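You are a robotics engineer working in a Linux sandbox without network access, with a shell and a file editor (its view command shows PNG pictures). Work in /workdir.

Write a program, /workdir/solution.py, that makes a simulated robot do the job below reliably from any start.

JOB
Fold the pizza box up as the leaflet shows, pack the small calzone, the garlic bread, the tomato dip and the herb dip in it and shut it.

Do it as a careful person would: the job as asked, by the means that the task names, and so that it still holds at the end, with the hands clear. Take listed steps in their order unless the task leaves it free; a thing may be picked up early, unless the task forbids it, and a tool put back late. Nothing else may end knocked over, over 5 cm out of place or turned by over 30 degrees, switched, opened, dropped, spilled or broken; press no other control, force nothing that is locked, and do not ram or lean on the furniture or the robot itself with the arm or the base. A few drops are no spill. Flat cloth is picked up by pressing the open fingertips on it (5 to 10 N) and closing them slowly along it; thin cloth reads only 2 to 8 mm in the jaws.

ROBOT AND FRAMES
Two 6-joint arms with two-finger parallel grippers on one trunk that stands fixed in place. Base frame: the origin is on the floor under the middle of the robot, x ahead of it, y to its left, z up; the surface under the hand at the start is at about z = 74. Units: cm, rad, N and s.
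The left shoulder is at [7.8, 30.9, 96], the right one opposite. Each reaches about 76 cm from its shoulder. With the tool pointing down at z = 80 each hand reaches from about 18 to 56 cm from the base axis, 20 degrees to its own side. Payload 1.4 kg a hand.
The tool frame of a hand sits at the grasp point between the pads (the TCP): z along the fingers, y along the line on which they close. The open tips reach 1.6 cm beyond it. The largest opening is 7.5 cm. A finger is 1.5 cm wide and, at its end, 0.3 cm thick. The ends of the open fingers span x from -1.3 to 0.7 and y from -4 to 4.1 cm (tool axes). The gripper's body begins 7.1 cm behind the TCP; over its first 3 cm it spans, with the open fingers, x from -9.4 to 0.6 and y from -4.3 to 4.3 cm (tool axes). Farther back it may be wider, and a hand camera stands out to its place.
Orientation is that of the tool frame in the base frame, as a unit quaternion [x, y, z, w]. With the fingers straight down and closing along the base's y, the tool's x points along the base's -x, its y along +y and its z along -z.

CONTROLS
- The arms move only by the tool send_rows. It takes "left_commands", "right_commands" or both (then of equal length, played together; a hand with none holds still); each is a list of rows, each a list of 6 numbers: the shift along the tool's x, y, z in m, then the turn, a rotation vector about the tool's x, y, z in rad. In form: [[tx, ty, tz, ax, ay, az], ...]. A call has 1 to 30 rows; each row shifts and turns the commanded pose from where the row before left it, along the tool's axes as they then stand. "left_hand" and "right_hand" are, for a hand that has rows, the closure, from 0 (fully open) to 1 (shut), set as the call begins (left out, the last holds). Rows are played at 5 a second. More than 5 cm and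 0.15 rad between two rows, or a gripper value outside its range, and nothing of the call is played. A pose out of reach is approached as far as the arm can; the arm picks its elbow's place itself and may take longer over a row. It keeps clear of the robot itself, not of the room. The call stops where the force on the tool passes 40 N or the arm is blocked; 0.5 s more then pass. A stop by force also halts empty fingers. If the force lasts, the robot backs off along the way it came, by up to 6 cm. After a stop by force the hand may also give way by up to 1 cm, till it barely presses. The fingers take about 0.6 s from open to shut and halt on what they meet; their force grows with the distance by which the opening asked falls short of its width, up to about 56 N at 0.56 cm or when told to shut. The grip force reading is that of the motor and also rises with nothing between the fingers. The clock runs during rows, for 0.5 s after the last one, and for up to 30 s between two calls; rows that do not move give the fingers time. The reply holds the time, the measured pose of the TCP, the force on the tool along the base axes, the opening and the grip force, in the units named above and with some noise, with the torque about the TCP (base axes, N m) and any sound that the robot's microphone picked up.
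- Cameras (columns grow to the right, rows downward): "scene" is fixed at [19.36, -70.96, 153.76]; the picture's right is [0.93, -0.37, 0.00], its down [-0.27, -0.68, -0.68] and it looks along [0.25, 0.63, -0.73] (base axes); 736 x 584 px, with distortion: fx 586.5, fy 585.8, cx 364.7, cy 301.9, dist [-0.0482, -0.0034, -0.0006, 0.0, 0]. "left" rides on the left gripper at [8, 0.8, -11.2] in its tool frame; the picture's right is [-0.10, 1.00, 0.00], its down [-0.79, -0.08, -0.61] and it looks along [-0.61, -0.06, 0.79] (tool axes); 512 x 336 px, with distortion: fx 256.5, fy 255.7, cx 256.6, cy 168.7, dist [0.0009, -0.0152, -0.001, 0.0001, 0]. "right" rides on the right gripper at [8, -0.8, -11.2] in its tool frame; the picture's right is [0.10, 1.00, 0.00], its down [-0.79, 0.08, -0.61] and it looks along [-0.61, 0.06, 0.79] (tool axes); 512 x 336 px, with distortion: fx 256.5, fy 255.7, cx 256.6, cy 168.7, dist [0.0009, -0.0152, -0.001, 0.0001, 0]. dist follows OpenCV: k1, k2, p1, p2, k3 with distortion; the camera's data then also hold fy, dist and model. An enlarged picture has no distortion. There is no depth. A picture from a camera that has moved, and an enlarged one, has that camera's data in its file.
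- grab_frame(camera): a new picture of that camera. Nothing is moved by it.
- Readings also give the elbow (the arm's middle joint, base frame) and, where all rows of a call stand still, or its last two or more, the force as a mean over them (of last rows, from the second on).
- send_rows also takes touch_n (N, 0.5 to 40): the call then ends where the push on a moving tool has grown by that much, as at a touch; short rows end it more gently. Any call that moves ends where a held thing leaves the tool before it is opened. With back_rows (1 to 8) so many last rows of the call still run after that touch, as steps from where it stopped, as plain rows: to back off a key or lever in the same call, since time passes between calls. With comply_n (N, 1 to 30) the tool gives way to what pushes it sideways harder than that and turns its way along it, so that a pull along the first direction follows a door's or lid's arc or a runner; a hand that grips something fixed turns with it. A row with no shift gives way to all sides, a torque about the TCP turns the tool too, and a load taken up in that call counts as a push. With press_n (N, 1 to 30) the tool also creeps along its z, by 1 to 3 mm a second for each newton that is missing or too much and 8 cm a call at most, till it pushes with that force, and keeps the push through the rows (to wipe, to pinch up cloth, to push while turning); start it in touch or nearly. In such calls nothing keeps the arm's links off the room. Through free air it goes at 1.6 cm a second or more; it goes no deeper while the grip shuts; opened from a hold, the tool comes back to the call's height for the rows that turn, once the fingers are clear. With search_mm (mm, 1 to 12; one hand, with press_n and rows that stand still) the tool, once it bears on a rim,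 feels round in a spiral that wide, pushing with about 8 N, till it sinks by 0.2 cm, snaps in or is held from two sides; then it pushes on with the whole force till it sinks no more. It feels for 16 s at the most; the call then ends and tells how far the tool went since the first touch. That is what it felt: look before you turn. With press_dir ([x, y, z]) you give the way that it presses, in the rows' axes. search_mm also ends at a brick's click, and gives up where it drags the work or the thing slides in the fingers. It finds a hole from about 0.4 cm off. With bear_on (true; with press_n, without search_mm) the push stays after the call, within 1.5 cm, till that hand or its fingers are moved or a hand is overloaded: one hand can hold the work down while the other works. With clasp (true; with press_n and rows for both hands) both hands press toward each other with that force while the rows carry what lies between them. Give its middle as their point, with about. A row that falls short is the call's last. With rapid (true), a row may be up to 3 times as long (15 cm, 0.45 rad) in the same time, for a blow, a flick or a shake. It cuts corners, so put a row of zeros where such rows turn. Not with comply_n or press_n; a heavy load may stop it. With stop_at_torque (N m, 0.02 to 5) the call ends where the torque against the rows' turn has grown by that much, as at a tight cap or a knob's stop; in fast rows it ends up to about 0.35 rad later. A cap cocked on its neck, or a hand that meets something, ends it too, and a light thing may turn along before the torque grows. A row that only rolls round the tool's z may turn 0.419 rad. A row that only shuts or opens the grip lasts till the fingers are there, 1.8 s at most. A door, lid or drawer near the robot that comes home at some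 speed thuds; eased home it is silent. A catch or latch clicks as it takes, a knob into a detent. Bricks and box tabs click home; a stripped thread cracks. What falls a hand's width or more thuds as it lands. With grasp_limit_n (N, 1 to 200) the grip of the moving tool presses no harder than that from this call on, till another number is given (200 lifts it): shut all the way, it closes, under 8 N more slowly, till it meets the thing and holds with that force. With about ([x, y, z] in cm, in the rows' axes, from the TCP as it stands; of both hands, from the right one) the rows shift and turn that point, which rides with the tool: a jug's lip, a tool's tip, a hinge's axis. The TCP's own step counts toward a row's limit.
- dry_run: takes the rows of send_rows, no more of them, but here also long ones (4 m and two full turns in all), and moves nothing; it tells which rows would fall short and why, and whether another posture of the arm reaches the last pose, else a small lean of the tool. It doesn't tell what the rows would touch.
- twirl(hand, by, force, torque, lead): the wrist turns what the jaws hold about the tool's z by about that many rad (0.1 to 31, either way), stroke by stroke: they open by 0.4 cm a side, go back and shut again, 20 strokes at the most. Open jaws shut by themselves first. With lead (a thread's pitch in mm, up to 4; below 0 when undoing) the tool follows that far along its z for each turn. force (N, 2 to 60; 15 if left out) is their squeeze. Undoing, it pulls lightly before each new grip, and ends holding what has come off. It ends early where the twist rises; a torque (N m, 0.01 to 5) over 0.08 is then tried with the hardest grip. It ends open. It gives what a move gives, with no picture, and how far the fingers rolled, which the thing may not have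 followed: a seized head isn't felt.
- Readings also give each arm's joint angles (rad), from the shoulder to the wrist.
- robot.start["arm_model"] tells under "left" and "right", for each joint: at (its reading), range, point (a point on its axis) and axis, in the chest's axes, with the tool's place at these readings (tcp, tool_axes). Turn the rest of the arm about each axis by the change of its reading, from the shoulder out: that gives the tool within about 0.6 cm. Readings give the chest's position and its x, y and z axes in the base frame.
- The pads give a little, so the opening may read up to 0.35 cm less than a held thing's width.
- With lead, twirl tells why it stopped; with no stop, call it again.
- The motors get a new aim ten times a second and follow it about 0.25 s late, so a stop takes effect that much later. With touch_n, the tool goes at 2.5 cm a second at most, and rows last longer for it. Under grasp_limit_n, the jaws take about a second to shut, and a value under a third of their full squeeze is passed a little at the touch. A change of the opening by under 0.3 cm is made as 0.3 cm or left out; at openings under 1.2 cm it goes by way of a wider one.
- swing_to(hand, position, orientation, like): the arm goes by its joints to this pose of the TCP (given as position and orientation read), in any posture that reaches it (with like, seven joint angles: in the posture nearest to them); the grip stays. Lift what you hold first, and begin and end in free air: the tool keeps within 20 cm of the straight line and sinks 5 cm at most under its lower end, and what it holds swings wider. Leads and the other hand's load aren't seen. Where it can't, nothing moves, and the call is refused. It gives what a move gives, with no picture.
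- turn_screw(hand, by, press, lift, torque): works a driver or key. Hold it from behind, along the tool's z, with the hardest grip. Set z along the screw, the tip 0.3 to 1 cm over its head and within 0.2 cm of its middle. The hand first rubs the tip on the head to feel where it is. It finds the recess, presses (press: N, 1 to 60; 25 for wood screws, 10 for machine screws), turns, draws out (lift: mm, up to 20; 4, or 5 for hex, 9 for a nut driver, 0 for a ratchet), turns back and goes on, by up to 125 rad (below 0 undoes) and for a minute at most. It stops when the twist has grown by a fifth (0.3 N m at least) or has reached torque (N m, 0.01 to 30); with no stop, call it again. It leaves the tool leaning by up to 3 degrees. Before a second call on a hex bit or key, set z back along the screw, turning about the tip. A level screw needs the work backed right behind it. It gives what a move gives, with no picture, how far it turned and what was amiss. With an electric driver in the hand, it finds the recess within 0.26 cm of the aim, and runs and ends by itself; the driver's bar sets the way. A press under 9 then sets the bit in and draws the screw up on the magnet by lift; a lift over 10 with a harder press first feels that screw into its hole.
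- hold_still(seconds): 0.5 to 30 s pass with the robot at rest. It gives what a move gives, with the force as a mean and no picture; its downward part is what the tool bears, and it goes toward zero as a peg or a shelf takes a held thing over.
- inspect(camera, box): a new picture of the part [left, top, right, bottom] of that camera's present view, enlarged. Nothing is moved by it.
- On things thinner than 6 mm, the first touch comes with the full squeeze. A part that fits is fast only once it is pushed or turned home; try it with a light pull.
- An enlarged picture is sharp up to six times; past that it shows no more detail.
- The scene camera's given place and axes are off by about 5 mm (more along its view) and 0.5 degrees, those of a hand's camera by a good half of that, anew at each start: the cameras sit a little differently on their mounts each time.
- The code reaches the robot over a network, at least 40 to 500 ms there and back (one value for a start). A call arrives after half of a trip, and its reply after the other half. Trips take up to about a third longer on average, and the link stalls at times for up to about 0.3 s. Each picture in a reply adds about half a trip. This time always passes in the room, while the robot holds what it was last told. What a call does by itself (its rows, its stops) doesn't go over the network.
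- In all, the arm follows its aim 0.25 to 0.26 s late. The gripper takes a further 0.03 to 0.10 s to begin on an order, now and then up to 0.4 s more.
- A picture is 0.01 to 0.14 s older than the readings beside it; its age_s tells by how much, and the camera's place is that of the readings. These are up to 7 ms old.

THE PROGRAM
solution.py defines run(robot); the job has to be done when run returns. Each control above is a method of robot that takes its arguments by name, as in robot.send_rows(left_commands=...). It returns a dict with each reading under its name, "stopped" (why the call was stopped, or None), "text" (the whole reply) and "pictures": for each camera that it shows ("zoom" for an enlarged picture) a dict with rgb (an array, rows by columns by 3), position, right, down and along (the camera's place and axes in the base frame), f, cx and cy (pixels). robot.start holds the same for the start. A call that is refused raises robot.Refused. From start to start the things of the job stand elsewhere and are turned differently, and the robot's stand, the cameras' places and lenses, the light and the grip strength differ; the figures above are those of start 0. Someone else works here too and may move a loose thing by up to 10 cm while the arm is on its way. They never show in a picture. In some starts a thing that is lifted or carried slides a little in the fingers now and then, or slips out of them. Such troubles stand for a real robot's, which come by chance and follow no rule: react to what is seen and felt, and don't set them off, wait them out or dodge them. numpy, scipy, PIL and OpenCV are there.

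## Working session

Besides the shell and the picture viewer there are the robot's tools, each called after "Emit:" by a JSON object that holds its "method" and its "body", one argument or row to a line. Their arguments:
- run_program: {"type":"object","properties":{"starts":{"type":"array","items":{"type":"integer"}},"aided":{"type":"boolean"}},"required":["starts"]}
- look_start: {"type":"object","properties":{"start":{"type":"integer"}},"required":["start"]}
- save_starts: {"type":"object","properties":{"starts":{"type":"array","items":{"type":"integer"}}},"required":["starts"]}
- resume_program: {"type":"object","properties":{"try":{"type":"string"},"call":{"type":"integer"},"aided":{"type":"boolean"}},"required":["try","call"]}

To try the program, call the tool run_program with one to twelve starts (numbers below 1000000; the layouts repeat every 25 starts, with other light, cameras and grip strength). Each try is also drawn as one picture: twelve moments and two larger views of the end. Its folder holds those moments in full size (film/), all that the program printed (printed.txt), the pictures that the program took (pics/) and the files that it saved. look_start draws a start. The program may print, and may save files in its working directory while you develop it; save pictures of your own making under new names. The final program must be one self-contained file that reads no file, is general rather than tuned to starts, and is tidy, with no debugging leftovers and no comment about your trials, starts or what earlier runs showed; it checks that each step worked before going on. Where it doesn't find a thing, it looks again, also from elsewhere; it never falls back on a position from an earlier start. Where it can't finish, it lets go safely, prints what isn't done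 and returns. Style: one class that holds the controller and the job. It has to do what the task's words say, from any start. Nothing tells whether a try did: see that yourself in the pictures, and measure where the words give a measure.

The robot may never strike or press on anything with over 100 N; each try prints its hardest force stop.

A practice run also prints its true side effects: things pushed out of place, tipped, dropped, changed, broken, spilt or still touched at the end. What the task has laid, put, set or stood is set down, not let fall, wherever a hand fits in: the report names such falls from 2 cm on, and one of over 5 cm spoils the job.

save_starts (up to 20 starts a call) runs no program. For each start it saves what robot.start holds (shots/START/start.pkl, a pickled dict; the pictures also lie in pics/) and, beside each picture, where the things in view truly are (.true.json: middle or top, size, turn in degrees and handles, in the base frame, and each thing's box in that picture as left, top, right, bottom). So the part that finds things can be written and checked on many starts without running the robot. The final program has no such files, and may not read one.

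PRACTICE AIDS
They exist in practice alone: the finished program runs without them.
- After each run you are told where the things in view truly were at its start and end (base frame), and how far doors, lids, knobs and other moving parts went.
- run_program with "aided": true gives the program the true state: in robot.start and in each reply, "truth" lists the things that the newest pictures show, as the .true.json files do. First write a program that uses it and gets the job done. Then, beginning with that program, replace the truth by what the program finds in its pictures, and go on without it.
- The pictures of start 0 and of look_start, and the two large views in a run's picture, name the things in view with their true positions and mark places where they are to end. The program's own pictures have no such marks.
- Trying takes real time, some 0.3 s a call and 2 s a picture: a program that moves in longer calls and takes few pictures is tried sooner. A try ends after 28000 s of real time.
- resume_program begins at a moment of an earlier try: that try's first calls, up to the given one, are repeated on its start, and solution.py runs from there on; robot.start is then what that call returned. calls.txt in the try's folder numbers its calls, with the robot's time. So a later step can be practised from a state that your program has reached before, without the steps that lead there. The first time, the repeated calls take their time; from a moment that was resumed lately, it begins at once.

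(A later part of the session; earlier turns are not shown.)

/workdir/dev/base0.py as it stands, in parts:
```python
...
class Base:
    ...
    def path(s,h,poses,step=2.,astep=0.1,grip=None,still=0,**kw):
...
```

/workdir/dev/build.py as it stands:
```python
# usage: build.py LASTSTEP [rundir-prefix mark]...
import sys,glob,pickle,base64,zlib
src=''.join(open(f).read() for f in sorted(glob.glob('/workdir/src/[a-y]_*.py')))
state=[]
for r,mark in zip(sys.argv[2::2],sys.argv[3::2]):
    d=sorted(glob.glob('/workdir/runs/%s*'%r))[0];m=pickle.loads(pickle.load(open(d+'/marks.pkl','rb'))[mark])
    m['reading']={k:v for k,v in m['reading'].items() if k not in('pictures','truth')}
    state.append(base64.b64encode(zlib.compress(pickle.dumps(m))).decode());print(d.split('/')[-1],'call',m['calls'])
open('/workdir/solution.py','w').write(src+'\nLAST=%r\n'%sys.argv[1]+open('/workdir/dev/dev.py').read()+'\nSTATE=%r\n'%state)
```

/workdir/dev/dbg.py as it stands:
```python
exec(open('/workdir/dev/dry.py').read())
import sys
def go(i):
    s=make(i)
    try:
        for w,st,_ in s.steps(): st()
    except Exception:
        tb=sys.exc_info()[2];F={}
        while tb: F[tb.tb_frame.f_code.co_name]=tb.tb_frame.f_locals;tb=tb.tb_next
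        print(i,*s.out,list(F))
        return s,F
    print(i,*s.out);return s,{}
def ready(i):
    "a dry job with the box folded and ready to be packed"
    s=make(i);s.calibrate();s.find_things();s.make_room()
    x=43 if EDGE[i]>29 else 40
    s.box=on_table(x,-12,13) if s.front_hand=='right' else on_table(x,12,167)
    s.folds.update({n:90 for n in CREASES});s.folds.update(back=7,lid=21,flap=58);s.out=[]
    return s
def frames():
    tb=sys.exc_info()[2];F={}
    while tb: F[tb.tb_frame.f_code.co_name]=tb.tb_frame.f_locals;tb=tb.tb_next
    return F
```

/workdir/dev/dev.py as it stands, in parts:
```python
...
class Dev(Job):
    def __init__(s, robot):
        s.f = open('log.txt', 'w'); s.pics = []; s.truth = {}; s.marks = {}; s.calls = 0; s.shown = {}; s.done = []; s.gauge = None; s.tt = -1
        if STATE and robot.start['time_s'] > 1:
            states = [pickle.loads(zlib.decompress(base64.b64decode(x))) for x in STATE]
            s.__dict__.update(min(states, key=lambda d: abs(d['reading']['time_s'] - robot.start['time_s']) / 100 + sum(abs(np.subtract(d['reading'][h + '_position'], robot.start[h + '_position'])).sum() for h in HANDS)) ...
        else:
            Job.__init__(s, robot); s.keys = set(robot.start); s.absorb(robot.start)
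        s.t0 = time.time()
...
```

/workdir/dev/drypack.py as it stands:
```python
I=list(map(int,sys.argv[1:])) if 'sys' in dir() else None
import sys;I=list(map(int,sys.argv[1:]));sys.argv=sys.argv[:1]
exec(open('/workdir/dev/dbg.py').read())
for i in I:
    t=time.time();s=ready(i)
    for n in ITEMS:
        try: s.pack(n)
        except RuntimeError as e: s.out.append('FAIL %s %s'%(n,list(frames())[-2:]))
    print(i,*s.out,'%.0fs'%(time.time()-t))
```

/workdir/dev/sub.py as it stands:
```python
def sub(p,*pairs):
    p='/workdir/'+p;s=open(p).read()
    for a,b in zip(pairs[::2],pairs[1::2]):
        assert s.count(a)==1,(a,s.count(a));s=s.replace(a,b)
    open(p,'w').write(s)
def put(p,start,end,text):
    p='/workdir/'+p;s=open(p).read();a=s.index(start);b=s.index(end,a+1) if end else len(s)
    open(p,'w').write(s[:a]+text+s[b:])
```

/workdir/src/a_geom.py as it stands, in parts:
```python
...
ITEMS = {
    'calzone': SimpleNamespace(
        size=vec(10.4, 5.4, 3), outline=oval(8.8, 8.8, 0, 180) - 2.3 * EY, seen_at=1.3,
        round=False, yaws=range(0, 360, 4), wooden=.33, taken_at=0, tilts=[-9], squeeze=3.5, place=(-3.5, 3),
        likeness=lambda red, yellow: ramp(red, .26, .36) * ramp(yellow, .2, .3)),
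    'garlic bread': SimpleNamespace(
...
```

```bash
cd /workdir; export OMP_NUM_THREADS=1; tail -1 runs/090_start142/log.txt | cut -c1-140; cp -r src tmp/src_090; (python3 dev/drypack.py $(seq 0 12) > tmp/dp1.txt 2>&1 &  python3 dev/drypack.py $(seq 13 24) > tmp/dp2.txt 2>&1; wait); cat tmp/dp1.txt tmp/dp2.txt | awk '{n=gsub(/ca\[/,"&"); f=($0~/FAIL|Trace|Error/)?"FAIL":""; printf "%s:%d%s ", $1,n,f}'; python3 dev/final.py; python3 dev/build.py shut
```

```text
end {'name': 'small calzone', 'centre': [35.1, -11.5, 75.8], 'size': [10.4, 5.4, 3.0], 'yaw': 93.0, 'tilt': 0, 'foot_top_z': [74.3, 77.3], '
0:4 1:4 2:4 3:4 4:4 5:4 6:4 7:4 8:4 9:1 10:4 11:4 12:4 13:4 14:4 15:4 16:4 17:4 18:4 19:1 20:4 21:3 22:4 23:4 24:3 2630 lines; over 110: 1 over 120: []
```

Emit:
{"method": "run_program", "body": {
  "starts": [142,110,109,115,143,144,146,147,149,152],
  "aided": true
}}

```text
start 142: the program ran to its end; ended at 111 s after 80 calls; force stops 0; side effects: none; picture: runs/091_start142/film.png
truly, at the start (base frame, cm): pizza box middle [40.8, -0.7, 74.1], turned 31.0 degrees; small calzone middle [42.9, 41.4, 76.5], turned 66.0 degrees; pizza box inside top [40.7, -0.6, 74.3], turned 31.0 degrees; garlic bread middle [48.4, 53.4, 76.2], turned 66.0 degrees; tomato dip middle [62.5, -39.5, 75.5], turned -77.0 degrees; herb dip middle [46.9, -35.0, 75.5], turned -40.0 degrees; pizza box left side middle [30.5, -7.0, 74.1], turned to 0.0 degrees (shut 90.0, open 0.0); pizza box left front ear middle [37.1, -17.9, 74.1], turned to 0.0 degrees (shut 90.0, open 0.0); pizza box left back ear middle [24.0, 3.8, 74.1], turned to 0.0 degrees (shut 90.0, open 0.0); pizza box front wall middle [47.4, -11.5, 74.1], turned to -0.0 degrees (shut 90.0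, open 0.0); serving board middle [45.5, 46.8, 74.5], turned -24.0 degrees; pizza box wall top middle [48.8, -13.9, 74.1], turned to -0.0 degrees (shut 90.0, open 0.0); pizza box inner wall middle [50.2, -16.2, 74.1], turned to -0.0 degrees (shut 90.0, open 0.0); pizza box back wall middle [34.3, 10.1, 74.1], turned to -0.0 degrees (shut 90.0, open 0.0); pizza box right side middle [51.2, 5.6, 74.1], turned to 0.0 degrees (shut 90.0, open 0.0); pizza box lid flap middle [22.0, 30.4, 74.1], turned to 0.0 degrees (shut 90.0, open 0.0)
truly, at the end (base frame, cm): pizza box middle [40.8, -0.7, 74.1], turned 31.0 degrees; small calzone middle [42.9, 41.4, 76.5], turned 66.0 degrees; pizza box inside top [40.7, -0.6, 74.3], turned 31.0 degrees; garlic bread middle [48.4, 53.4, 76.2], turned 66.0 degrees; tomato dip middle [62.5, -39.5, 75.5], turned -77.0 degrees; herb dip middle [46.9, -35.0, 75.5], turned -40.0 degrees; pizza box lid flap middle [22.0, 30.4, 74.1], turned to 0.0 degrees (shut 90.0, open 0.0); pizza box right lid wing middle [37.4, 26.5, 74.1], turned to 0.0 degrees (shut 90.0, open 0.0); pizza box lid middle [28.0, 20.4, 74.1], turned to 0.0 degrees (shut 90.0, open 0.0); serving board middle [45.5, 46.8, 74.5], turned -24.0 degrees; pizza box left front ear middle [37.1, -17.9, 74.1], turned to 0.0 degrees (shut 90.0, open 0.0); pizza box left lid wing middle [18.3, 15.0, 74.1], turned to 0.0 degrees (shut 90.0, open 0.0); pizza box right back ear middle [44.7, 16.3, 74.1], turned to 0.0 degrees (shut 90.0, open 0.0); pizza box back wall middle [34.3, 10.1, 74.1], turned to -0.0 degrees (shut 90.0, open 0.0); pizza box inner wall middle [50.2, -16.2, 74.1], turned to -0.0 degrees (shut 90.0, open 0.0); pizza box left side middle [30.5, -7.0, 74.1],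 turned to 0.0 degrees (shut 90.0, open 0.0)
truly, parts that move: pizza box left side turns from 90 (shut) to 0 (open) degrees: 0 at the start, 0 to 0 on the way, 0 at the end; pizza box left front ear turns from 90 (shut) to 0 (open) degrees: 0 at the start, 0 to 0 on the way, 0 at the end; pizza box left back ear turns from 90 (shut) to 0 (open) degrees: 0 at the start, 0 to 0 on the way, 0 at the end; pizza box front wall turns from 90 (shut) to 0 (open) degrees: -0 at the start, -0 to -0 on the way, -0 at the end; pizza box wall top turns from 90 (shut) to 0 (open) degrees: -0 at the start, -0 to -0 on the way, -0 at the end; pizza box inner wall turns from 90 (shut) to 0 (open) degrees: -0 at the start, -0 to -0 on the way, -0 at the end; pizza box back wall turns from 90 (shut) to 0 (open) degrees: -0 at the start, -0 to -0 on the way, -0 at the end; pizza box right side turns from 90 (shut) to 0 (open) degrees: 0 at the start, 0 to 0 on the way, 0 at the end

start 110: the program ran to its end; ended at 116 s after 82 calls; force stops 0; side effects: none; picture: runs/091_start110/film.png
truly, at the start (base frame, cm): pizza box middle [45.8, -5.3, 74.1], turned -13.0 degrees; small calzone middle [61.8, 41.9, 76.5], turned 139.0 degrees; pizza box inside top [45.9, -5.1, 74.3], turned -13.0 degrees; garlic bread middle [51.9, 50.7, 76.2], turned 139.0 degrees; tomato dip middle [36.9, -32.8, 75.5], turned 127.0 degrees; herb dip middle [54.3, -40.0, 75.5], turned -11.0 degrees; pizza box left front ear middle [31.1, -14.9, 74.1], turned to -0.0 degrees (shut 90.0, open 0.0); pizza box front wall middle [42.9, -17.6, 74.1], turned to -0.0 degrees (shut 90.0, open 0.0); pizza box wall top middle [42.2, -20.3, 74.1], turned to -0.0 degrees (shut 90.0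, open 0.0); pizza box inner wall middle [41.6, -23.0, 74.1], turned to 0.0 degrees (shut 90.0, open 0.0); pizza box left side middle [34.0, -2.5, 74.1], turned to 0.0 degrees (shut 90.0, open 0.0); pizza box right front ear middle [54.6, -20.5, 74.1], turned to -0.0 degrees (shut 90.0, open 0.0); pizza box right side middle [57.6, -8.1, 74.1], turned to 0.0 degrees (shut 90.0, open 0.0); pizza box left back ear middle [37.0, 9.7, 74.1], turned to 0.0 degrees (shut 90.0, open 0.0); pizza box back wall middle [48.8, 7.0, 74.1], turned to -0.0 degrees (shut 90.0, open 0.0); pizza box right back ear middle [60.5, 4.1, 74.1], turned to 0.0 degrees (shut 90.0, open 0.0)
truly, at the end (base frame, cm): pizza box middle [45.8, -5.3, 74.1], turned -13.0 degrees; small calzone middle [61.8, 41.9, 76.5], turned 139.0 degrees; pizza box inside top [45.9, -5.1, 74.3], turned -13.0 degrees; garlic bread middle [51.9, 50.7, 76.2], turned 139.0 degrees; tomato dip middle [36.9, -32.8, 75.5], turned 127.0 degrees; herb dip middle [54.3, -40.0, 75.5], turned -11.0 degrees; pizza box left lid wing middle [40.8, 21.6, 74.1], turned to 0.0 degrees (shut 90.0, open 0.0); pizza box inner wall middle [41.6, -23.0, 74.1], turned to 0.0 degrees (shut 90.0, open 0.0); pizza box wall top middle [42.2, -20.3, 74.1], turned to -0.0 degrees (shut 90.0, open 0.0); pizza box left front ear middle [31.1, -14.9, 74.1], turned to -0.0 degrees (shut 90.0, open 0.0); pizza box front wall middle [42.9, -17.6, 74.1], turned to -0.0 degrees (shut 90.0, open 0.0); pizza box lid flap middle [54.3, 30.1, 74.1], turned to 0.0 degrees (shut 90.0, open 0.0); pizza box left back ear middle [37.0, 9.7, 74.1], turned to 0.0 degrees (shut 90.0, open 0.0); pizza box lid middle [51.6, 18.7, 74.1], turned to 0.0 degrees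 (shut 90.0, open 0.0); serving board middle [57.4, 46.0, 74.5], turned 49.0 degrees; pizza box right front ear middle [54.6, -20.5, 74.1], turned to -0.0 degrees (shut 90.0, open 0.0)
truly, parts that move: pizza box left front ear turns from 90 (shut) to 0 (open) degrees: -0 at the start, -0 to -0 on the way, -0 at the end; pizza box front wall turns from 90 (shut) to 0 (open) degrees: -0 at the start, -0 to -0 on the way, -0 at the end; pizza box wall top turns from 90 (shut) to 0 (open) degrees: -0 at the start, -0 to -0 on the way, -0 at the end; pizza box inner wall turns from 90 (shut) to 0 (open) degrees: 0 at the start, 0 to 0 on the way, 0 at the end; pizza box left side turns from 90 (shut) to 0 (open) degrees: 0 at the start, 0 to 0 on the way, 0 at the end; pizza box right front ear turns from 90 (shut) to 0 (open) degrees: -0 at the start, -0 to -0 on the way, -0 at the end; pizza box right side turns from 90 (shut) to 0 (open) degrees: 0 at the start, 0 to 0 on the way, 0 at the end; pizza box left back ear turns from 90 (shut) to 0 (open) degrees: 0 at the start, 0 to 0 on the way, 0 at the end

start 109: the program ran to its end; ended at 119 s after 82 calls; force stops 0; side effects: none; picture: runs/091_start109/film.png
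truly, at the start (base frame, cm): pizza box middle [44.6, -3.1, 74.1], turned 24.0 degrees; small calzone middle [64.8, 44.2, 76.5], turned -100.0 degrees; pizza box inside top [44.5, -3.0, 74.3], turned 24.0 degrees; garlic bread middle [62.5, 31.2, 76.2], turned -100.0 degrees; tomato dip middle [58.7, -36.8, 75.5], turned 29.0 degrees; herb dip middle [43.4, -39.8, 75.5], turned -109.0 degrees; pizza box left front ear middle [38.8, -19.7, 74.1], turned to -0.0 degrees (shut 90.0, open 0.0); pizza box left side middle [33.5, -8.1, 74.1], turned to 0.0 degrees (shut 90.0, open 0.0); pizza box front wall middle [49.8, -14.6, 74.1], turned to -0.0 degrees (shut 90.0, open 0.0); pizza box wall top middle [50.9, -17.2, 74.1], turned to -0.0 degrees (shut 90.0, open 0.0); pizza box inner wall middle [52.1, -19.7, 74.1], turned to 0.0 degrees (shut 90.0, open 0.0); pizza box left back ear middle [28.4, 3.3, 74.1], turned to 0.0 degrees (shut 90.0, open 0.0); pizza box lid flap middle [29.6, 30.0, 74.1], turned to 0.0 degrees (shut 90.0, open 0.0); pizza box back wall middle [39.4, 8.4, 74.1], turned to -0.0 degrees (shut 90.0, open 0.0); pizza box right front ear middle [60.9, -9.7, 74.1], turned to -0.0 degrees (shut 90.0, open 0.0); pizza box right side middle [55.6, 1.9, 74.1], turned to 0.0 degrees (shut 90.0, open 0.0)
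truly, at the end (base frame, cm): pizza box middle [44.6, -3.1, 74.1], turned 24.0 degrees; small calzone middle [64.8, 44.2, 76.5], turned -100.0 degrees; garlic bread middle [62.5, 31.2, 76.2], turned -100.0 degrees; tomato dip middle [58.7, -36.8, 75.5], turned 29.0 degrees; herb dip middle [43.4, -39.8, 75.5], turned -109.0 degrees; pizza box lid flap middle [29.6, 30.0, 74.1], turned to 0.0 degrees (shut 90.0, open 0.0); pizza box lid middle [34.4, 19.4, 74.1], turned to 0.0 degrees (shut 90.0, open 0.0); pizza box left front ear middle [38.8, -19.7, 74.1], turned to -0.0 degrees (shut 90.0, open 0.0); pizza box right lid wing middle [44.4, 24.3, 74.1], turned to 0.0 degrees (shut 90.0, open 0.0); pizza box left lid wing middle [24.1, 15.1, 74.1], turned to 0.0 degrees (shut 90.0, open 0.0); pizza box inner wall middle [52.1, -19.7, 74.1], turned to 0.0 degrees (shut 90.0, open 0.0); pizza box left side middle [33.5, -8.1, 74.1], turned to 0.0 degrees (shut 90.0, open 0.0); pizza box wall top middle [50.9, -17.2, 74.1], turned to -0.0 degrees (shut 90.0, open 0.0); pizza box front wall middle [49.8, -14.6, 74.1], turned to -0.0 degrees (shut 90.0, open 0.0); pizza box back wall middle [39.4, 8.4, 74.1], turned to -0.0 degrees (shut 90.0, open 0.0); pizza box right back ear middle [50.4, 13.3, 74.1], turned to 0.0 degrees (shut 90.0, open 0.0)
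truly, parts that move: pizza box left front ear turns from 90 (shut) to 0 (open) degrees: -0 at the start, -0 to -0 on the way, -0 at the end; pizza box left side turns from 90 (shut) to 0 (open) degrees: 0 at the start, 0 to 0 on the way, 0 at the end; pizza box front wall turns from 90 (shut) to 0 (open) degrees: -0 at the start, -0 to -0 on the way, -0 at the end; pizza box wall top turns from 90 (shut) to 0 (open) degrees: -0 at the start, -0 to -0 on the way, -0 at the end; pizza box inner wall turns from 90 (shut) to 0 (open) degrees: 0 at the start, 0 to 0 on the way, 0 at the end; pizza box left back ear turns from 90 (shut) to 0 (open) degrees: 0 at the start, 0 to 0 on the way, 0 at the end; pizza box lid flap turns from 90 (shut) to 0 (open) degrees: 0 at the start, 0 to 0 on the way, 0 at the end; pizza box back wall turns from 90 (shut) to 0 (open) degrees: -0 at the start, -0 to -0 on the way, -0 at the end

start 115: the program ran to its end; ended at 131 s after 80 calls; force stops 0; side effects: none; picture: runs/091_start115/film.png
truly, at the start (base frame, cm): pizza box middle [48.3, -2.3, 74.1], turned 16.0 degrees; small calzone middle [66.5, 50.4, 76.5], turned 156.0 degrees; pizza box inside top [48.3, -2.2, 74.3], turned 16.0 degrees; garlic bread middle [54.5, 55.9, 76.2], turned 156.0 degrees; tomato dip middle [70.2, -27.2, 75.5], turned -51.0 degrees; herb dip middle [58.3, -28.5, 75.5], turned 173.0 degrees; pizza box lid flap middle [38.6, 32.7, 74.1], turned to 0.0 degrees (shut 90.0, open 0.0); pizza box left front ear middle [40.1, -17.9, 74.1], turned to -0.0 degrees (shut 90.0, open 0.0); pizza box left lid wing middle [30.9, 18.8, 74.1], turned to 0.0 degrees (shut 90.0, open 0.0); pizza box inner wall middle [53.2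, -19.8, 74.1], turned to 0.0 degrees (shut 90.0, open 0.0); pizza box lid middle [41.7, 21.5, 74.1], turned to 0.0 degrees (shut 90.0, open 0.0); pizza box wall top middle [52.5, -17.2, 74.1], turned to -0.0 degrees (shut 90.0, open 0.0); pizza box front wall middle [51.7, -14.5, 74.1], turned to -0.0 degrees (shut 90.0, open 0.0); pizza box right lid wing middle [52.4, 24.8, 74.1], turned to 0.0 degrees (shut 90.0, open 0.0); serving board middle [61.1, 53.0, 74.5], turned 66.0 degrees
truly, at the end (base frame, cm): pizza box middle [48.3, -2.3, 74.1], turned 16.0 degrees; small calzone middle [66.5, 50.4, 76.5], turned 156.0 degrees; pizza box inside top [48.3, -2.2, 74.3], turned 16.0 degrees; garlic bread middle [54.5, 55.9, 76.2], turned 156.0 degrees; tomato dip middle [70.2, -27.2, 75.5], turned -51.0 degrees; herb dip middle [58.3, -28.5, 75.5], turned 173.0 degrees; pizza box lid flap middle [38.6, 32.7, 74.1], turned to 0.0 degrees (shut 90.0, open 0.0); pizza box left lid wing middle [30.9, 18.8, 74.1], turned to 0.0 degrees (shut 90.0, open 0.0); pizza box lid middle [41.7, 21.5, 74.1], turned to 0.0 degrees (shut 90.0, open 0.0); pizza box left front ear middle [40.1, -17.9, 74.1], turned to -0.0 degrees (shut 90.0, open 0.0); pizza box right lid wing middle [52.4, 24.8, 74.1], turned to 0.0 degrees (shut 90.0, open 0.0); pizza box inner wall middle [53.2, -19.8, 74.1], turned to 0.0 degrees (shut 90.0, open 0.0); pizza box wall top middle [52.5, -17.2, 74.1], turned to -0.0 degrees (shut 90.0, open 0.0); pizza box left back ear middle [33.3, 6.5, 74.1], turned to 0.0 degrees (shut 90.0, open 0.0); pizza box front wall middle [51.7, -14.5, 74.1], turned to -0.0 degrees (shut 90.0, open 0.0); pizza box left side middle [36.7, -5.6, 74.1], turned to 0.0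 degrees (shut 90.0, open 0.0)
truly, parts that move: pizza box lid flap turns from 90 (shut) to 0 (open) degrees: 0 at the start, 0 to 0 on the way, 0 at the end; pizza box left front ear turns from 90 (shut) to 0 (open) degrees: -0 at the start, -0 to -0 on the way, -0 at the end; pizza box left lid wing turns from 90 (shut) to 0 (open) degrees: 0 at the start, 0 to 0 on the way, 0 at the end; pizza box inner wall turns from 90 (shut) to 0 (open) degrees: 0 at the start, 0 to 0 on the way, 0 at the end; pizza box lid turns from 90 (shut) to 0 (open) degrees: 0 at the start, 0 to 0 on the way, 0 at the end; pizza box wall top turns from 90 (shut) to 0 (open) degrees: -0 at the start, -0 to -0 on the way, -0 at the end; pizza box front wall turns from 90 (shut) to 0 (open) degrees: -0 at the start, -0 to -0 on the way, -0 at the end; pizza box right lid wing turns from 90 (shut) to 0 (open) degrees: 0 at the start, 0 to 0 on the way, 0 at the end

start 143: the program ran to its end; ended at 126 s after 82 calls; force stops 0; side effects: none; picture: runs/091_start143/film.png
truly, at the start (base frame, cm): pizza box middle [37.8, -19.1, 74.1], turned -7.0 degrees; small calzone middle [34.1, 45.1, 76.5], turned -73.0 degrees; pizza box inside top [37.8, -18.9, 74.3], turned -7.0 degrees; garlic bread middle [37.9, 32.5, 76.2], turned -73.0 degrees; tomato dip middle [29.8, -48.2, 75.5], turned 164.0 degrees; herb dip middle [53.4, -49.8, 75.5], turned -127.0 degrees; serving board middle [35.8, 39.3, 74.5], turned -163.0 degrees; pizza box left front ear middle [24.2, -30.2, 74.1], turned to -0.0 degrees (shut 90.0, open 0.0); pizza box front wall middle [36.2, -31.6, 74.1], turned to -0.0 degrees (shut 90.0, open 0.0); pizza box wall top middle [35.8,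 -34.4, 74.1], turned to -0.0 degrees (shut 90.0, open 0.0); pizza box left side middle [25.8, -17.6, 74.1], turned to 0.0 degrees (shut 90.0, open 0.0); pizza box inner wall middle [35.5, -37.1, 74.1], turned to 0.0 degrees (shut 90.0, open 0.0); pizza box lid flap middle [42.4, 17.0, 74.1], turned to 0.0 degrees (shut 90.0, open 0.0); pizza box right front ear middle [48.2, -33.3, 74.1], turned to -0.0 degrees (shut 90.0, open 0.0); pizza box right side middle [49.8, -20.6, 74.1], turned to 0.0 degrees (shut 90.0, open 0.0); pizza box left back ear middle [27.4, -5.1, 74.1], turned to 0.0 degrees (shut 90.0, open 0.0)
truly, at the end (base frame, cm): pizza box middle [37.8, -19.1, 74.1], turned -7.0 degrees; small calzone middle [34.1, 45.1, 76.5], turned -73.0 degrees; pizza box inside top [37.8, -18.9, 74.3], turned -7.0 degrees; garlic bread middle [37.9, 32.5, 76.2], turned -73.0 degrees; tomato dip middle [29.8, -48.2, 75.5], turned 164.0 degrees; herb dip middle [53.4, -49.8, 75.5], turned -127.0 degrees; serving board middle [35.8, 39.3, 74.5], turned -163.0 degrees; pizza box inner wall middle [35.5, -37.1, 74.1], turned to 0.0 degrees (shut 90.0, open 0.0); pizza box wall top middle [35.8, -34.4, 74.1], turned to -0.0 degrees (shut 90.0, open 0.0); pizza box left front ear middle [24.2, -30.2, 74.1], turned to -0.0 degrees (shut 90.0, open 0.0); pizza box front wall middle [36.2, -31.6, 74.1], turned to -0.0 degrees (shut 90.0, open 0.0); pizza box right front ear middle [48.2, -33.3, 74.1], turned to -0.0 degrees (shut 90.0, open 0.0); pizza box left side middle [25.8, -17.6, 74.1], turned to 0.0 degrees (shut 90.0, open 0.0); pizza box lid flap middle [42.4, 17.0, 74.1], turned to 0.0 degrees (shut 90.0, open 0.0); pizza box right side middle [49.8, -20.6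, 74.1], turned to 0.0 degrees (shut 90.0, open 0.0); pizza box left lid wing middle [29.9, 7.2, 74.1], turned to 0.0 degrees (shut 90.0, open 0.0)
truly, parts that move: pizza box left front ear turns from 90 (shut) to 0 (open) degrees: -0 at the start, -0 to -0 on the way, -0 at the end; pizza box front wall turns from 90 (shut) to 0 (open) degrees: -0 at the start, -0 to -0 on the way, -0 at the end; pizza box wall top turns from 90 (shut) to 0 (open) degrees: -0 at the start, -0 to -0 on the way, -0 at the end; pizza box left side turns from 90 (shut) to 0 (open) degrees: 0 at the start, 0 to 0 on the way, 0 at the end; pizza box inner wall turns from 90 (shut) to 0 (open) degrees: 0 at the start, 0 to 0 on the way, 0 at the end; pizza box lid flap turns from 90 (shut) to 0 (open) degrees: 0 at the start, 0 to 0 on the way, 0 at the end; pizza box right front ear turns from 90 (shut) to 0 (open) degrees: -0 at the start, -0 to -0 on the way, -0 at the end; pizza box right side turns from 90 (shut) to 0 (open) degrees: 0 at the start, 0 to 0 on the way, 0 at the end

start 144: the program ran to its end; ended at 121 s after 80 calls; force stops 0; side effects: none; picture: runs/091_start144/film.png
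truly, at the start (base frame, cm): pizza box middle [50.5, -18.0, 74.1], turned 6.0 degrees; small calzone middle [55.3, 47.6, 76.5], turned -83.0 degrees; pizza box inside top [50.4, -17.9, 74.3], turned 6.0 degrees; garlic bread middle [56.8, 34.4, 76.2], turned -83.0 degrees; tomato dip middle [41.4, -53.7, 75.5], turned -66.0 degrees; herb dip middle [51.1, -47.0, 75.5], turned -86.0 degrees; serving board middle [55.9, 41.6, 74.5], turned -173.0 degrees; pizza box left side middle [38.4, -19.2, 74.1], turned to 0.0 degrees (shut 90.0, open 0.0); pizza box left front ear middle [39.6, -31.9, 74.1], turned to -0.0 degrees (shut 90.0, open 0.0); pizza box left back ear middle [37.2, -6.7, 74.1], turned to 0.0 degrees (shut 90.0, open 0.0); pizza box front wall middle [51.7, -30.6, 74.1], turned to -0.0 degrees (shut 90.0, open 0.0); pizza box wall top middle [51.9, -33.4, 74.1], turned to -0.0 degrees (shut 90.0, open 0.0); pizza box inner wall middle [52.2, -36.1, 74.1], turned to 0.0 degrees (shut 90.0, open 0.0); pizza box lid flap middle [47.0, 18.2, 74.1], turned to 0.0 degrees (shut 90.0, open 0.0); pizza box back wall middle [49.2, -5.5, 74.1], turned to -0.0 degrees (shut 90.0, open 0.0); pizza box left lid wing middle [37.0, 5.8, 74.1], turned to 0.0 degrees (shut 90.0, open 0.0)
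truly, at the end (base frame, cm): pizza box middle [50.5, -18.0, 74.1], turned 6.0 degrees; small calzone middle [55.3, 47.6, 76.5], turned -83.0 degrees; pizza box inside top [50.4, -17.9, 74.3], turned 6.0 degrees; garlic bread middle [56.8, 34.4, 76.2], turned -83.0 degrees; tomato dip middle [41.4, -53.7, 75.5], turned -66.0 degrees; herb dip middle [51.1, -47.0, 75.5], turned -86.0 degrees; pizza box left front ear middle [39.6, -31.9, 74.1], turned to -0.0 degrees (shut 90.0, open 0.0); pizza box left side middle [38.4, -19.2, 74.1], turned to 0.0 degrees (shut 90.0, open 0.0); pizza box inner wall middle [52.2, -36.1, 74.1], turned to 0.0 degrees (shut 90.0, open 0.0); pizza box wall top middle [51.9, -33.4, 74.1], turned to -0.0 degrees (shut 90.0, open 0.0); pizza box front wall middle [51.7, -30.6, 74.1], turned to -0.0 degrees (shut 90.0, open 0.0); pizza box lid flap middle [47.0, 18.2, 74.1], turned to 0.0 degrees (shut 90.0, open 0.0); serving board middle [55.9, 41.6, 74.5], turned -173.0 degrees; pizza box left back ear middle [37.2, -6.7, 74.1], turned to 0.0 degrees (shut 90.0, open 0.0); pizza box left lid wing middle [37.0, 5.8, 74.1], turned to 0.0 degrees (shut 90.0, open 0.0); pizza box right front ear middle [63.7, -29.6, 74.1], turned to -0.0 degrees (shut 90.0, open 0.0)
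truly, parts that move: pizza box left side turns from 90 (shut) to 0 (open) degrees: 0 at the start, 0 to 0 on the way, 0 at the end; pizza box left front ear turns from 90 (shut) to 0 (open) degrees: -0 at the start, -0 to -0 on the way, -0 at the end; pizza box left back ear turns from 90 (shut) to 0 (open) degrees: 0 at the start, 0 to 0 on the way, 0 at the end; pizza box front wall turns from 90 (shut) to 0 (open) degrees: -0 at the start, -0 to -0 on the way, -0 at the end; pizza box wall top turns from 90 (shut) to 0 (open) degrees: -0 at the start, -0 to -0 on the way, -0 at the end; pizza box inner wall turns from 90 (shut) to 0 (open) degrees: 0 at the start, 0 to 0 on the way, 0 at the end; pizza box lid flap turns from 90 (shut) to 0 (open) degrees: 0 at the start, 0 to 0 on the way, 0 at the end; pizza box back wall turns from 90 (shut) to 0 (open) degrees: -0 at the start, -0 to -0 on the way, -0 at the end

start 146: the program ran to its end; ended at 122 s after 80 calls; force stops 0; side effects: none; picture: runs/091_start146/film.png
truly, at the start (base frame, cm): pizza box middle [39.2, 6.5, 74.1], turned 5.0 degrees; small calzone middle [74.6, 44.2, 76.5], turned -169.0 degrees; pizza box inside top [39.2, 6.6, 74.3], turned 5.0 degrees; garlic bread middle [61.6, 41.8, 76.2], turned -169.0 degrees; tomato dip middle [32.3, -22.7, 75.5], turned -67.0 degrees; herb dip middle [45.4, -30.6, 75.5], turned 39.0 degrees; pizza box left front ear middle [28.3, -7.3, 74.1], turned to -0.0 degrees (shut 90.0, open 0.0); pizza box left side middle [27.2, 5.4, 74.1], turned to 0.0 degrees (shut 90.0, open 0.0); pizza box back wall middle [38.1, 19.0, 74.1], turned to -0.0 degrees (shut 90.0, open 0.0); pizza box front wall middle [40.4, -6.1,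 74.1], turned to -0.0 degrees (shut 90.0, open 0.0); pizza box wall top middle [40.6, -8.9, 74.1], turned to -0.0 degrees (shut 90.0, open 0.0); pizza box left back ear middle [26.1, 17.9, 74.1], turned to 0.0 degrees (shut 90.0, open 0.0); pizza box inner wall middle [40.8, -11.6, 74.1], turned to 0.0 degrees (shut 90.0, open 0.0); pizza box lid middle [37.1, 31.1, 74.1], turned to 0.0 degrees (shut 90.0, open 0.0); pizza box left lid wing middle [25.9, 30.4, 74.1], turned to 0.0 degrees (shut 90.0, open 0.0); pizza box right back ear middle [50.2, 20.0, 74.1], turned to 0.0 degrees (shut 90.0, open 0.0)
truly, at the end (base frame, cm): pizza box middle [39.2, 6.5, 74.1], turned 5.0 degrees; small calzone middle [74.6, 44.2, 76.5], turned -169.0 degrees; pizza box inside top [39.2, 6.6, 74.3], turned 5.0 degrees; garlic bread middle [61.6, 41.8, 76.2], turned -169.0 degrees; tomato dip middle [32.3, -22.7, 75.5], turned -67.0 degrees; herb dip middle [45.4, -30.6, 75.5], turned 39.0 degrees; pizza box left lid wing middle [25.9, 30.4, 74.1], turned to 0.0 degrees (shut 90.0, open 0.0); pizza box lid flap middle [36.0, 42.7, 74.1], turned to 0.0 degrees (shut 90.0, open 0.0); pizza box lid middle [37.1, 31.1, 74.1], turned to 0.0 degrees (shut 90.0, open 0.0); pizza box left back ear middle [26.1, 17.9, 74.1], turned to 0.0 degrees (shut 90.0, open 0.0); pizza box right lid wing middle [48.1, 32.4, 74.1], turned to 0.0 degrees (shut 90.0, open 0.0); pizza box back wall middle [38.1, 19.0, 74.1], turned to -0.0 degrees (shut 90.0, open 0.0); pizza box right back ear middle [50.2, 20.0, 74.1], turned to 0.0 degrees (shut 90.0, open 0.0); pizza box inner wall middle [40.8, -11.6, 74.1], turned to 0.0 degrees (shut 90.0, open 0.0); pizza box left front ear middle [28.3,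 -7.3, 74.1], turned to -0.0 degrees (shut 90.0, open 0.0); pizza box wall top middle [40.6, -8.9, 74.1], turned to -0.0 degrees (shut 90.0, open 0.0)
truly, parts that move: pizza box left front ear turns from 90 (shut) to 0 (open) degrees: -0 at the start, -0 to -0 on the way, -0 at the end; pizza box left side turns from 90 (shut) to 0 (open) degrees: 0 at the start, 0 to 0 on the way, 0 at the end; pizza box back wall turns from 90 (shut) to 0 (open) degrees: -0 at the start, -0 to -0 on the way, -0 at the end; pizza box front wall turns from 90 (shut) to 0 (open) degrees: -0 at the start, -0 to -0 on the way, -0 at the end; pizza box wall top turns from 90 (shut) to 0 (open) degrees: -0 at the start, -0 to -0 on the way, -0 at the end; pizza box left back ear turns from 90 (shut) to 0 (open) degrees: 0 at the start, 0 to 0 on the way, 0 at the end; pizza box inner wall turns from 90 (shut) to 0 (open) degrees: 0 at the start, 0 to 0 on the way, 0 at the end; pizza box lid turns from 90 (shut) to 0 (open) degrees: 0 at the start, 0 to 0 on the way, 0 at the end

start 147: the program ran to its end; ended at 109 s after 80 calls; force stops 0; side effects: none; picture: runs/091_start147/film.png
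truly, at the start (base frame, cm): pizza box middle [48.7, 4.5, 74.1], turned 142.0 degrees; small calzone middle [54.7, 37.1, 76.5], turned 62.0 degrees; pizza box inside top [48.6, 4.4, 74.3], turned 142.0 degrees; garlic bread middle [60.9, 48.7, 76.2], turned 62.0 degrees; tomato dip middle [46.2, -49.3, 75.5], turned -44.0 degrees; herb dip middle [62.2, -42.2, 75.5], turned 79.0 degrees; pizza box lid flap middle [26.3, -24.1, 74.1], turned to 0.0 degrees (shut 90.0, open 0.0); pizza box left lid wing middle [42.0, -22.1, 74.1], turned to 0.0 degrees (shut 90.0, open 0.0); pizza box lid middle [33.4, -15.0, 74.1], turned to -0.0 degrees (shut 90.0, open 0.0); serving board middle [57.6, 42.4, 74.5], turned -28.0 degrees; pizza box right front ear middle [47.0, 22.0, 74.1], turned to 0.0 degrees (shut 90.0, open 0.0); pizza box right lid wing middle [24.5, -8.4, 74.1], turned to 0.0 degrees (shut 90.0, open 0.0); pizza box right side middle [39.1, 12.0, 74.1], turned to 0.0 degrees (shut 90.0, open 0.0)
truly, at the end (base frame, cm): pizza box middle [48.7, 4.5, 74.1], turned 142.0 degrees; small calzone middle [54.7, 37.1, 76.5], turned 62.0 degrees; pizza box inside top [48.6, 4.4, 74.3], turned 142.0 degrees; garlic bread middle [60.9, 48.7, 76.2], turned 62.0 degrees; tomato dip middle [46.2, -49.3, 75.5], turned -44.0 degrees; herb dip middle [62.2, -42.2, 75.5], turned 79.0 degrees; pizza box lid flap middle [26.3, -24.1, 74.1], turned to 0.0 degrees (shut 90.0, open 0.0); pizza box left lid wing middle [42.0, -22.1, 74.1], turned to 0.0 degrees (shut 90.0, open 0.0); pizza box lid middle [33.4, -15.0, 74.1], turned to -0.0 degrees (shut 90.0, open 0.0); pizza box right front ear middle [47.0, 22.0, 74.1], turned to 0.0 degrees (shut 90.0, open 0.0); pizza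 box right side middle [39.1, 12.0, 74.1], turned to 0.0 degrees (shut 90.0, open 0.0); pizza box right lid wing middle [24.5, -8.4, 74.1], turned to 0.0 degrees (shut 90.0, open 0.0); serving board middle [57.6, 42.4, 74.5], turned -28.0 degrees; pizza box left back ear middle [50.5, -12.8, 74.1], turned to 0.0 degrees (shut 90.0, open 0.0); pizza box back wall middle [40.9, -5.4, 74.1], turned to -0.0 degrees (shut 90.0, open 0.0); pizza box right back ear middle [31.4, 2.1, 74.1], turned to 0.0 degrees (shut 90.0, open 0.0)
truly, parts that move: pizza box lid flap turns from 90 (shut) to 0 (open) degrees: 0 at the start, 0 to 0 on the way, 0 at the end; pizza box left lid wing turns from 90 (shut) to 0 (open) degrees: 0 at the start, 0 to 0 on the way, 0 at the end; pizza box lid turns from 90 (shut) to 0 (open) degrees: -0 at the start, -0 to -0 on the way, -0 at the end; pizza box right front ear turns from 90 (shut) to 0 (open) degrees: 0 at the start, 0 to 0 on the way, 0 at the end; pizza box right lid wing turns from 90 (shut) to 0 (open) degrees: 0 at the start, 0 to 0 on the way, 0 at the end; pizza box right side turns from 90 (shut) to 0 (open) degrees: 0 at the start, 0 to 0 on the way, 0 at the end; pizza box left back ear turns from 90 (shut) to 0 (open) degrees: 0 at the start, 0 to 0 on the way, 0 at the end; pizza box back wall turns from 90 (shut) to 0 (open) degrees: -0 at the start, -0 to -0 on the way, -0 at the end

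start 149: the program ran to its end; ended at 117 s after 80 calls; force stops 0; side effects: none; picture: runs/091_start149/film.png
truly, at the start (base frame, cm): pizza box middle [43.3, 0.0, 74.1], turned 9.0 degrees; small calzone middle [69.2, 46.7, 76.5], turned -163.0 degrees; pizza box inside top [43.2, 0.1, 74.3], turned 9.0 degrees; garlic bread middle [56.6, 42.9, 76.2], turned -163.0 degrees; tomato dip middle [52.4, -36.5, 75.5], turned -138.0 degrees; herb dip middle [27.2, -24.6, 75.5], turned 47.0 degrees; pizza box left front ear middle [33.4, -14.6, 74.1], turned to -0.0 degrees (shut 90.0, open 0.0); pizza box left side middle [31.3, -2.0, 74.1], turned to 0.0 degrees (shut 90.0, open 0.0); pizza box lid flap middle [37.3, 35.9, 74.1], turned to 0.0 degrees (shut 90.0, open 0.0); pizza box front wall middle [45.3, -12.5, 74.1], turned to -0.0 degrees (shut 90.0, open 0.0); pizza box wall top middle [45.8, -15.2, 74.1], turned to -0.0 degrees (shut 90.0, open 0.0); pizza box left back ear middle [29.3, 10.4, 74.1], turned to 0.0 degrees (shut 90.0, open 0.0); pizza box inner wall middle [46.2, -17.9, 74.1], turned to 0.0 degrees (shut 90.0, open 0.0); pizza box left lid wing middle [28.2, 22.9, 74.1], turned to 0.0 degrees (shut 90.0, open 0.0); pizza box lid middle [39.2, 24.4, 74.1], turned to 0.0 degrees (shut 90.0, open 0.0); pizza box back wall middle [41.2, 12.4, 74.1], turned to -0.0 degrees (shut 90.0, open 0.0)
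truly, at the end (base frame, cm): pizza box middle [43.3, 0.0, 74.1], turned 9.0 degrees; pizza box inside top [43.2, 0.1, 74.3], turned 9.0 degrees; tomato dip middle [52.4, -36.5, 75.5], turned -138.0 degrees; herb dip middle [27.2, -24.6, 75.5], turned 47.0 degrees; pizza box lid flap middle [37.3, 35.9, 74.1], turned to 0.0 degrees (shut 90.0, open 0.0); pizza box left lid wing middle [28.2, 22.9, 74.1], turned to 0.0 degrees (shut 90.0, open 0.0); pizza box lid middle [39.2, 24.4, 74.1], turned to 0.0 degrees (shut 90.0, open 0.0); pizza box left front ear middle [33.4, -14.6, 74.1], turned to -0.0 degrees (shut 90.0, open 0.0); pizza box right lid wing middle [50.2, 26.5, 74.1], turned to 0.0 degrees (shut 90.0, open 0.0); pizza box inner wall middle [46.2, -17.9, 74.1], turned to 0.0 degrees (shut 90.0, open 0.0); pizza box left back ear middle [29.3, 10.4, 74.1], turned to 0.0 degrees (shut 90.0, open 0.0); pizza box wall top middle [45.8, -15.2, 74.1], turned to -0.0 degrees (shut 90.0, open 0.0); pizza box back wall middle [41.2, 12.4, 74.1], turned to -0.0 degrees (shut 90.0, open 0.0); pizza box front wall middle [45.3, -12.5, 74.1], turned to -0.0 degrees (shut 90.0, open 0.0); pizza box right back ear middle [53.2, 14.4, 74.1], turned to 0.0 degrees (shut 90.0, open 0.0); pizza box left side middle [31.3, -2.0, 74.1], turned to 0.0 degrees (shut 90.0, open 0.0)
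truly, parts that move: pizza box left front ear turns from 90 (shut) to 0 (open) degrees: -0 at the start, -0 to -0 on the way, -0 at the end; pizza box left side turns from 90 (shut) to 0 (open) degrees: 0 at the start, 0 to 0 on the way, 0 at the end; pizza box lid flap turns from 90 (shut) to 0 (open) degrees: 0 at the start, 0 to 0 on the way, 0 at the end; pizza box front wall turns from 90 (shut) to 0 (open) degrees: -0 at the start, -0 to -0 on the way, -0 at the end; pizza box wall top turns from 90 (shut) to 0 (open) degrees: -0 at the start, -0 to -0 on the way, -0 at the end; pizza box left back ear turns from 90 (shut) to 0 (open) degrees: 0 at the start, 0 to 0 on the way, 0 at the end; pizza box inner wall turns from 90 (shut) to 0 (open) degrees: 0 at the start, 0 to 0 on the way, 0 at the end; pizza box left lid wing turns from 90 (shut) to 0 (open) degrees: 0 at the start, 0 to 0 on the way, 0 at the end

start 152: the program ran to its end; ended at 129 s after 80 calls; force stops 0; side effects: none; picture: runs/091_start152/film.png
truly, at the start (base frame, cm): pizza box middle [39.2, -12.5, 74.1], turned 24.0 degrees; small calzone middle [61.1, 38.0, 76.5], turned -173.0 degrees; pizza box inside top [39.1, -12.3, 74.3], turned 24.0 degrees; garlic bread middle [48.0, 36.5, 76.2], turned -173.0 degrees; tomato dip middle [27.4, -36.7, 75.5], turned -141.0 degrees; herb dip middle [37.8, -50.0, 75.5], turned -25.0 degrees; pizza box left side middle [28.1, -17.5, 74.1], turned to 0.0 degrees (shut 90.0, open 0.0); pizza box left front ear middle [33.4, -29.1, 74.1], turned to -0.0 degrees (shut 90.0, open 0.0); pizza box left back ear middle [23.0, -6.0, 74.1], turned to 0.0 degrees (shut 90.0, open 0.0); pizza box lid flap middle [24.2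, 20.7, 74.1], turned to 0.0 degrees (shut 90.0, open 0.0); pizza box front wall middle [44.3, -24.0, 74.1], turned to -0.0 degrees (shut 90.0, open 0.0); pizza box back wall middle [34.0, -1.0, 74.1], turned to -0.0 degrees (shut 90.0, open 0.0); pizza box wall top middle [45.5, -26.6, 74.1], turned to -0.0 degrees (shut 90.0, open 0.0); serving board middle [55.1, 37.4, 74.5], turned 97.0 degrees; pizza box inner wall middle [46.6, -29.1, 74.1], turned to 0.0 degrees (shut 90.0, open 0.0); pizza box right lid wing middle [39.0, 14.9, 74.1], turned to 0.0 degrees (shut 90.0, open 0.0)
truly, at the end (base frame, cm): pizza box middle [39.2, -12.5, 74.1], turned 24.0 degrees; small calzone middle [61.1, 38.0, 76.5], turned -173.0 degrees; pizza box inside top [39.1, -12.3, 74.3], turned 24.0 degrees; garlic bread middle [48.0, 36.5, 76.2], turned -173.0 degrees; tomato dip middle [27.4, -36.7, 75.5], turned -141.0 degrees; herb dip middle [37.8, -50.0, 75.5], turned -25.0 degrees; pizza box left front ear middle [33.4, -29.1, 74.1], turned to -0.0 degrees (shut 90.0, open 0.0); pizza box lid flap middle [24.2, 20.7, 74.1], turned to 0.0 degrees (shut 90.0, open 0.0); pizza box inner wall middle [46.6, -29.1, 74.1], turned to 0.0 degrees (shut 90.0, open 0.0); pizza box left side middle [28.1, -17.5, 74.1], turned to 0.0 degrees (shut 90.0, open 0.0); pizza box wall top middle [45.5, -26.6, 74.1], turned to -0.0 degrees (shut 90.0, open 0.0); pizza box front wall middle [44.3, -24.0, 74.1], turned to -0.0 degrees (shut 90.0, open 0.0); pizza box right lid wing middle [39.0, 14.9, 74.1], turned to 0.0 degrees (shut 90.0, open 0.0); serving board middle [55.1, 37.4, 74.5], turned 97.0 degrees; pizza box lid middle [29.0, 10.1, 74.1], turned to 0.0 degrees (shut 90.0, open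 0.0); pizza box left back ear middle [23.0, -6.0, 74.1], turned to 0.0 degrees (shut 90.0, open 0.0)
truly, parts that move: pizza box left side turns from 90 (shut) to 0 (open) degrees: 0 at the start, 0 to 0 on the way, 0 at the end; pizza box left front ear turns from 90 (shut) to 0 (open) degrees: -0 at the start, -0 to -0 on the way, -0 at the end; pizza box left back ear turns from 90 (shut) to 0 (open) degrees: 0 at the start, 0 to 0 on the way, 0 at the end; pizza box lid flap turns from 90 (shut) to 0 (open) degrees: 0 at the start, 0 to 0 on the way, 0 at the end; pizza box front wall turns from 90 (shut) to 0 (open) degrees: -0 at the start, -0 to -0 on the way, -0 at the end; pizza box back wall turns from 90 (shut) to 0 (open) degrees: -0 at the start, -0 to -0 on the way, -0 at the end; pizza box wall top turns from 90 (shut) to 0 (open) degrees: -0 at the start, -0 to -0 on the way, -0 at the end; pizza box inner wall turns from 90 (shut) to 0 (open) degrees: 0 at the start, 0 to 0 on the way, 0 at the end
```

```bash
cd /workdir; tail -4 runs/091_start142/log.txt | cut -c1-220; tail -qn3 runs/091_*/log.txt | grep FAIL | cut -d' ' -f3- | sort | uniq -c | cut -c1-220; grep -n "def recognise" src/*.py; grep -h "^    def " src/[c-f]_*.py | sed 's/(.*//' | sort | uniq -d
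```

```text
scene 0.507644536161329 [0.05 -0.22 -0.12 -0.16 0.01 -0.55]
FAIL 79 mark:2696 _pickle.PicklingError: Can't pickle <function <lambda> at 0x7fd2a4b95760>: import of module '<run_path>' failed
 end
CRASH
      1 mark:2696 _pickle.PicklingError: Can't pickle <function <lambda> at 0x7efea8b7d760>: import of module '<run_path>' failed
      1 mark:2696 _pickle.PicklingError: Can't pickle <function <lambda> at 0x7f01033a5760>: import of module '<run_path>' failed
      1 mark:2696 _pickle.PicklingError: Can't pickle <function <lambda> at 0x7f0bf3cc5760>: import of module '<run_path>' failed
      1 mark:2696 _pickle.PicklingError: Can't pickle <function <lambda> at 0x7f0f81f69760>: import of module '<run_path>' failed
      1 mark:2696 _pickle.PicklingError: Can't pickle <function <lambda> at 0x7f284e585760>: import of module '<run_path>' failed
      1 mark:2696 _pickle.PicklingError: Can't pickle <function <lambda> at 0x7f3d7aa45760>: import of module '<run_path>' failed
      1 mark:2696 _pickle.PicklingError: Can't pickle <function <lambda> at 0x7f61dd87d760>: import of module '<run_path>' failed
      1 mark:2696 _pickle.PicklingError: Can't pickle <function <lambda> at 0x7f81c7721760>: import of module '<run_path>' failed
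      1 mark:2696 _pickle.PicklingError: Can't pickle <function <lambda> at 0x7fd2a4b95760>: import of module '<run_path>' failed
      1 mark:2696 _pickle.PicklingError: Can't pickle <function <lambda> at 0x7fefeb029760>: import of module '<run_path>' failed
src/d_looking.py:212:    def recognise(self, name, views, grid):
```

```bash
cd /workdir; grep -n -A3 "def mark" dev/dev.py | cut -c1-260
```

```text
31:    def mark(s, name):
32-        s.done.append(name)
33-        s.marks[name] = pickle.dumps({k: v for k, v in s.__dict__.items() if k not in ('f', 'pics', 'marks', 'robot')})
34-        s.P('== %s: call %d, %.0f s, real %.0f' % (name, s.calls, s.reading['time_s'], time.time() - s.t0))
```

```bash
cd /workdir; python3 - <<'E'
import sys; sys.path.insert(0,'/workdir/dev')
from sub import sub
sub('dev/dev.py',"('f', 'pics', 'marks', 'robot')","('f', 'pics', 'marks', 'robot', 'items')","s.gauge = None; s.tt = -1","s.gauge = None; s.tt = -1; s.items = dict(ITEMS)")
E
python3 dev/build.py shut
```

```text
(no output)
```

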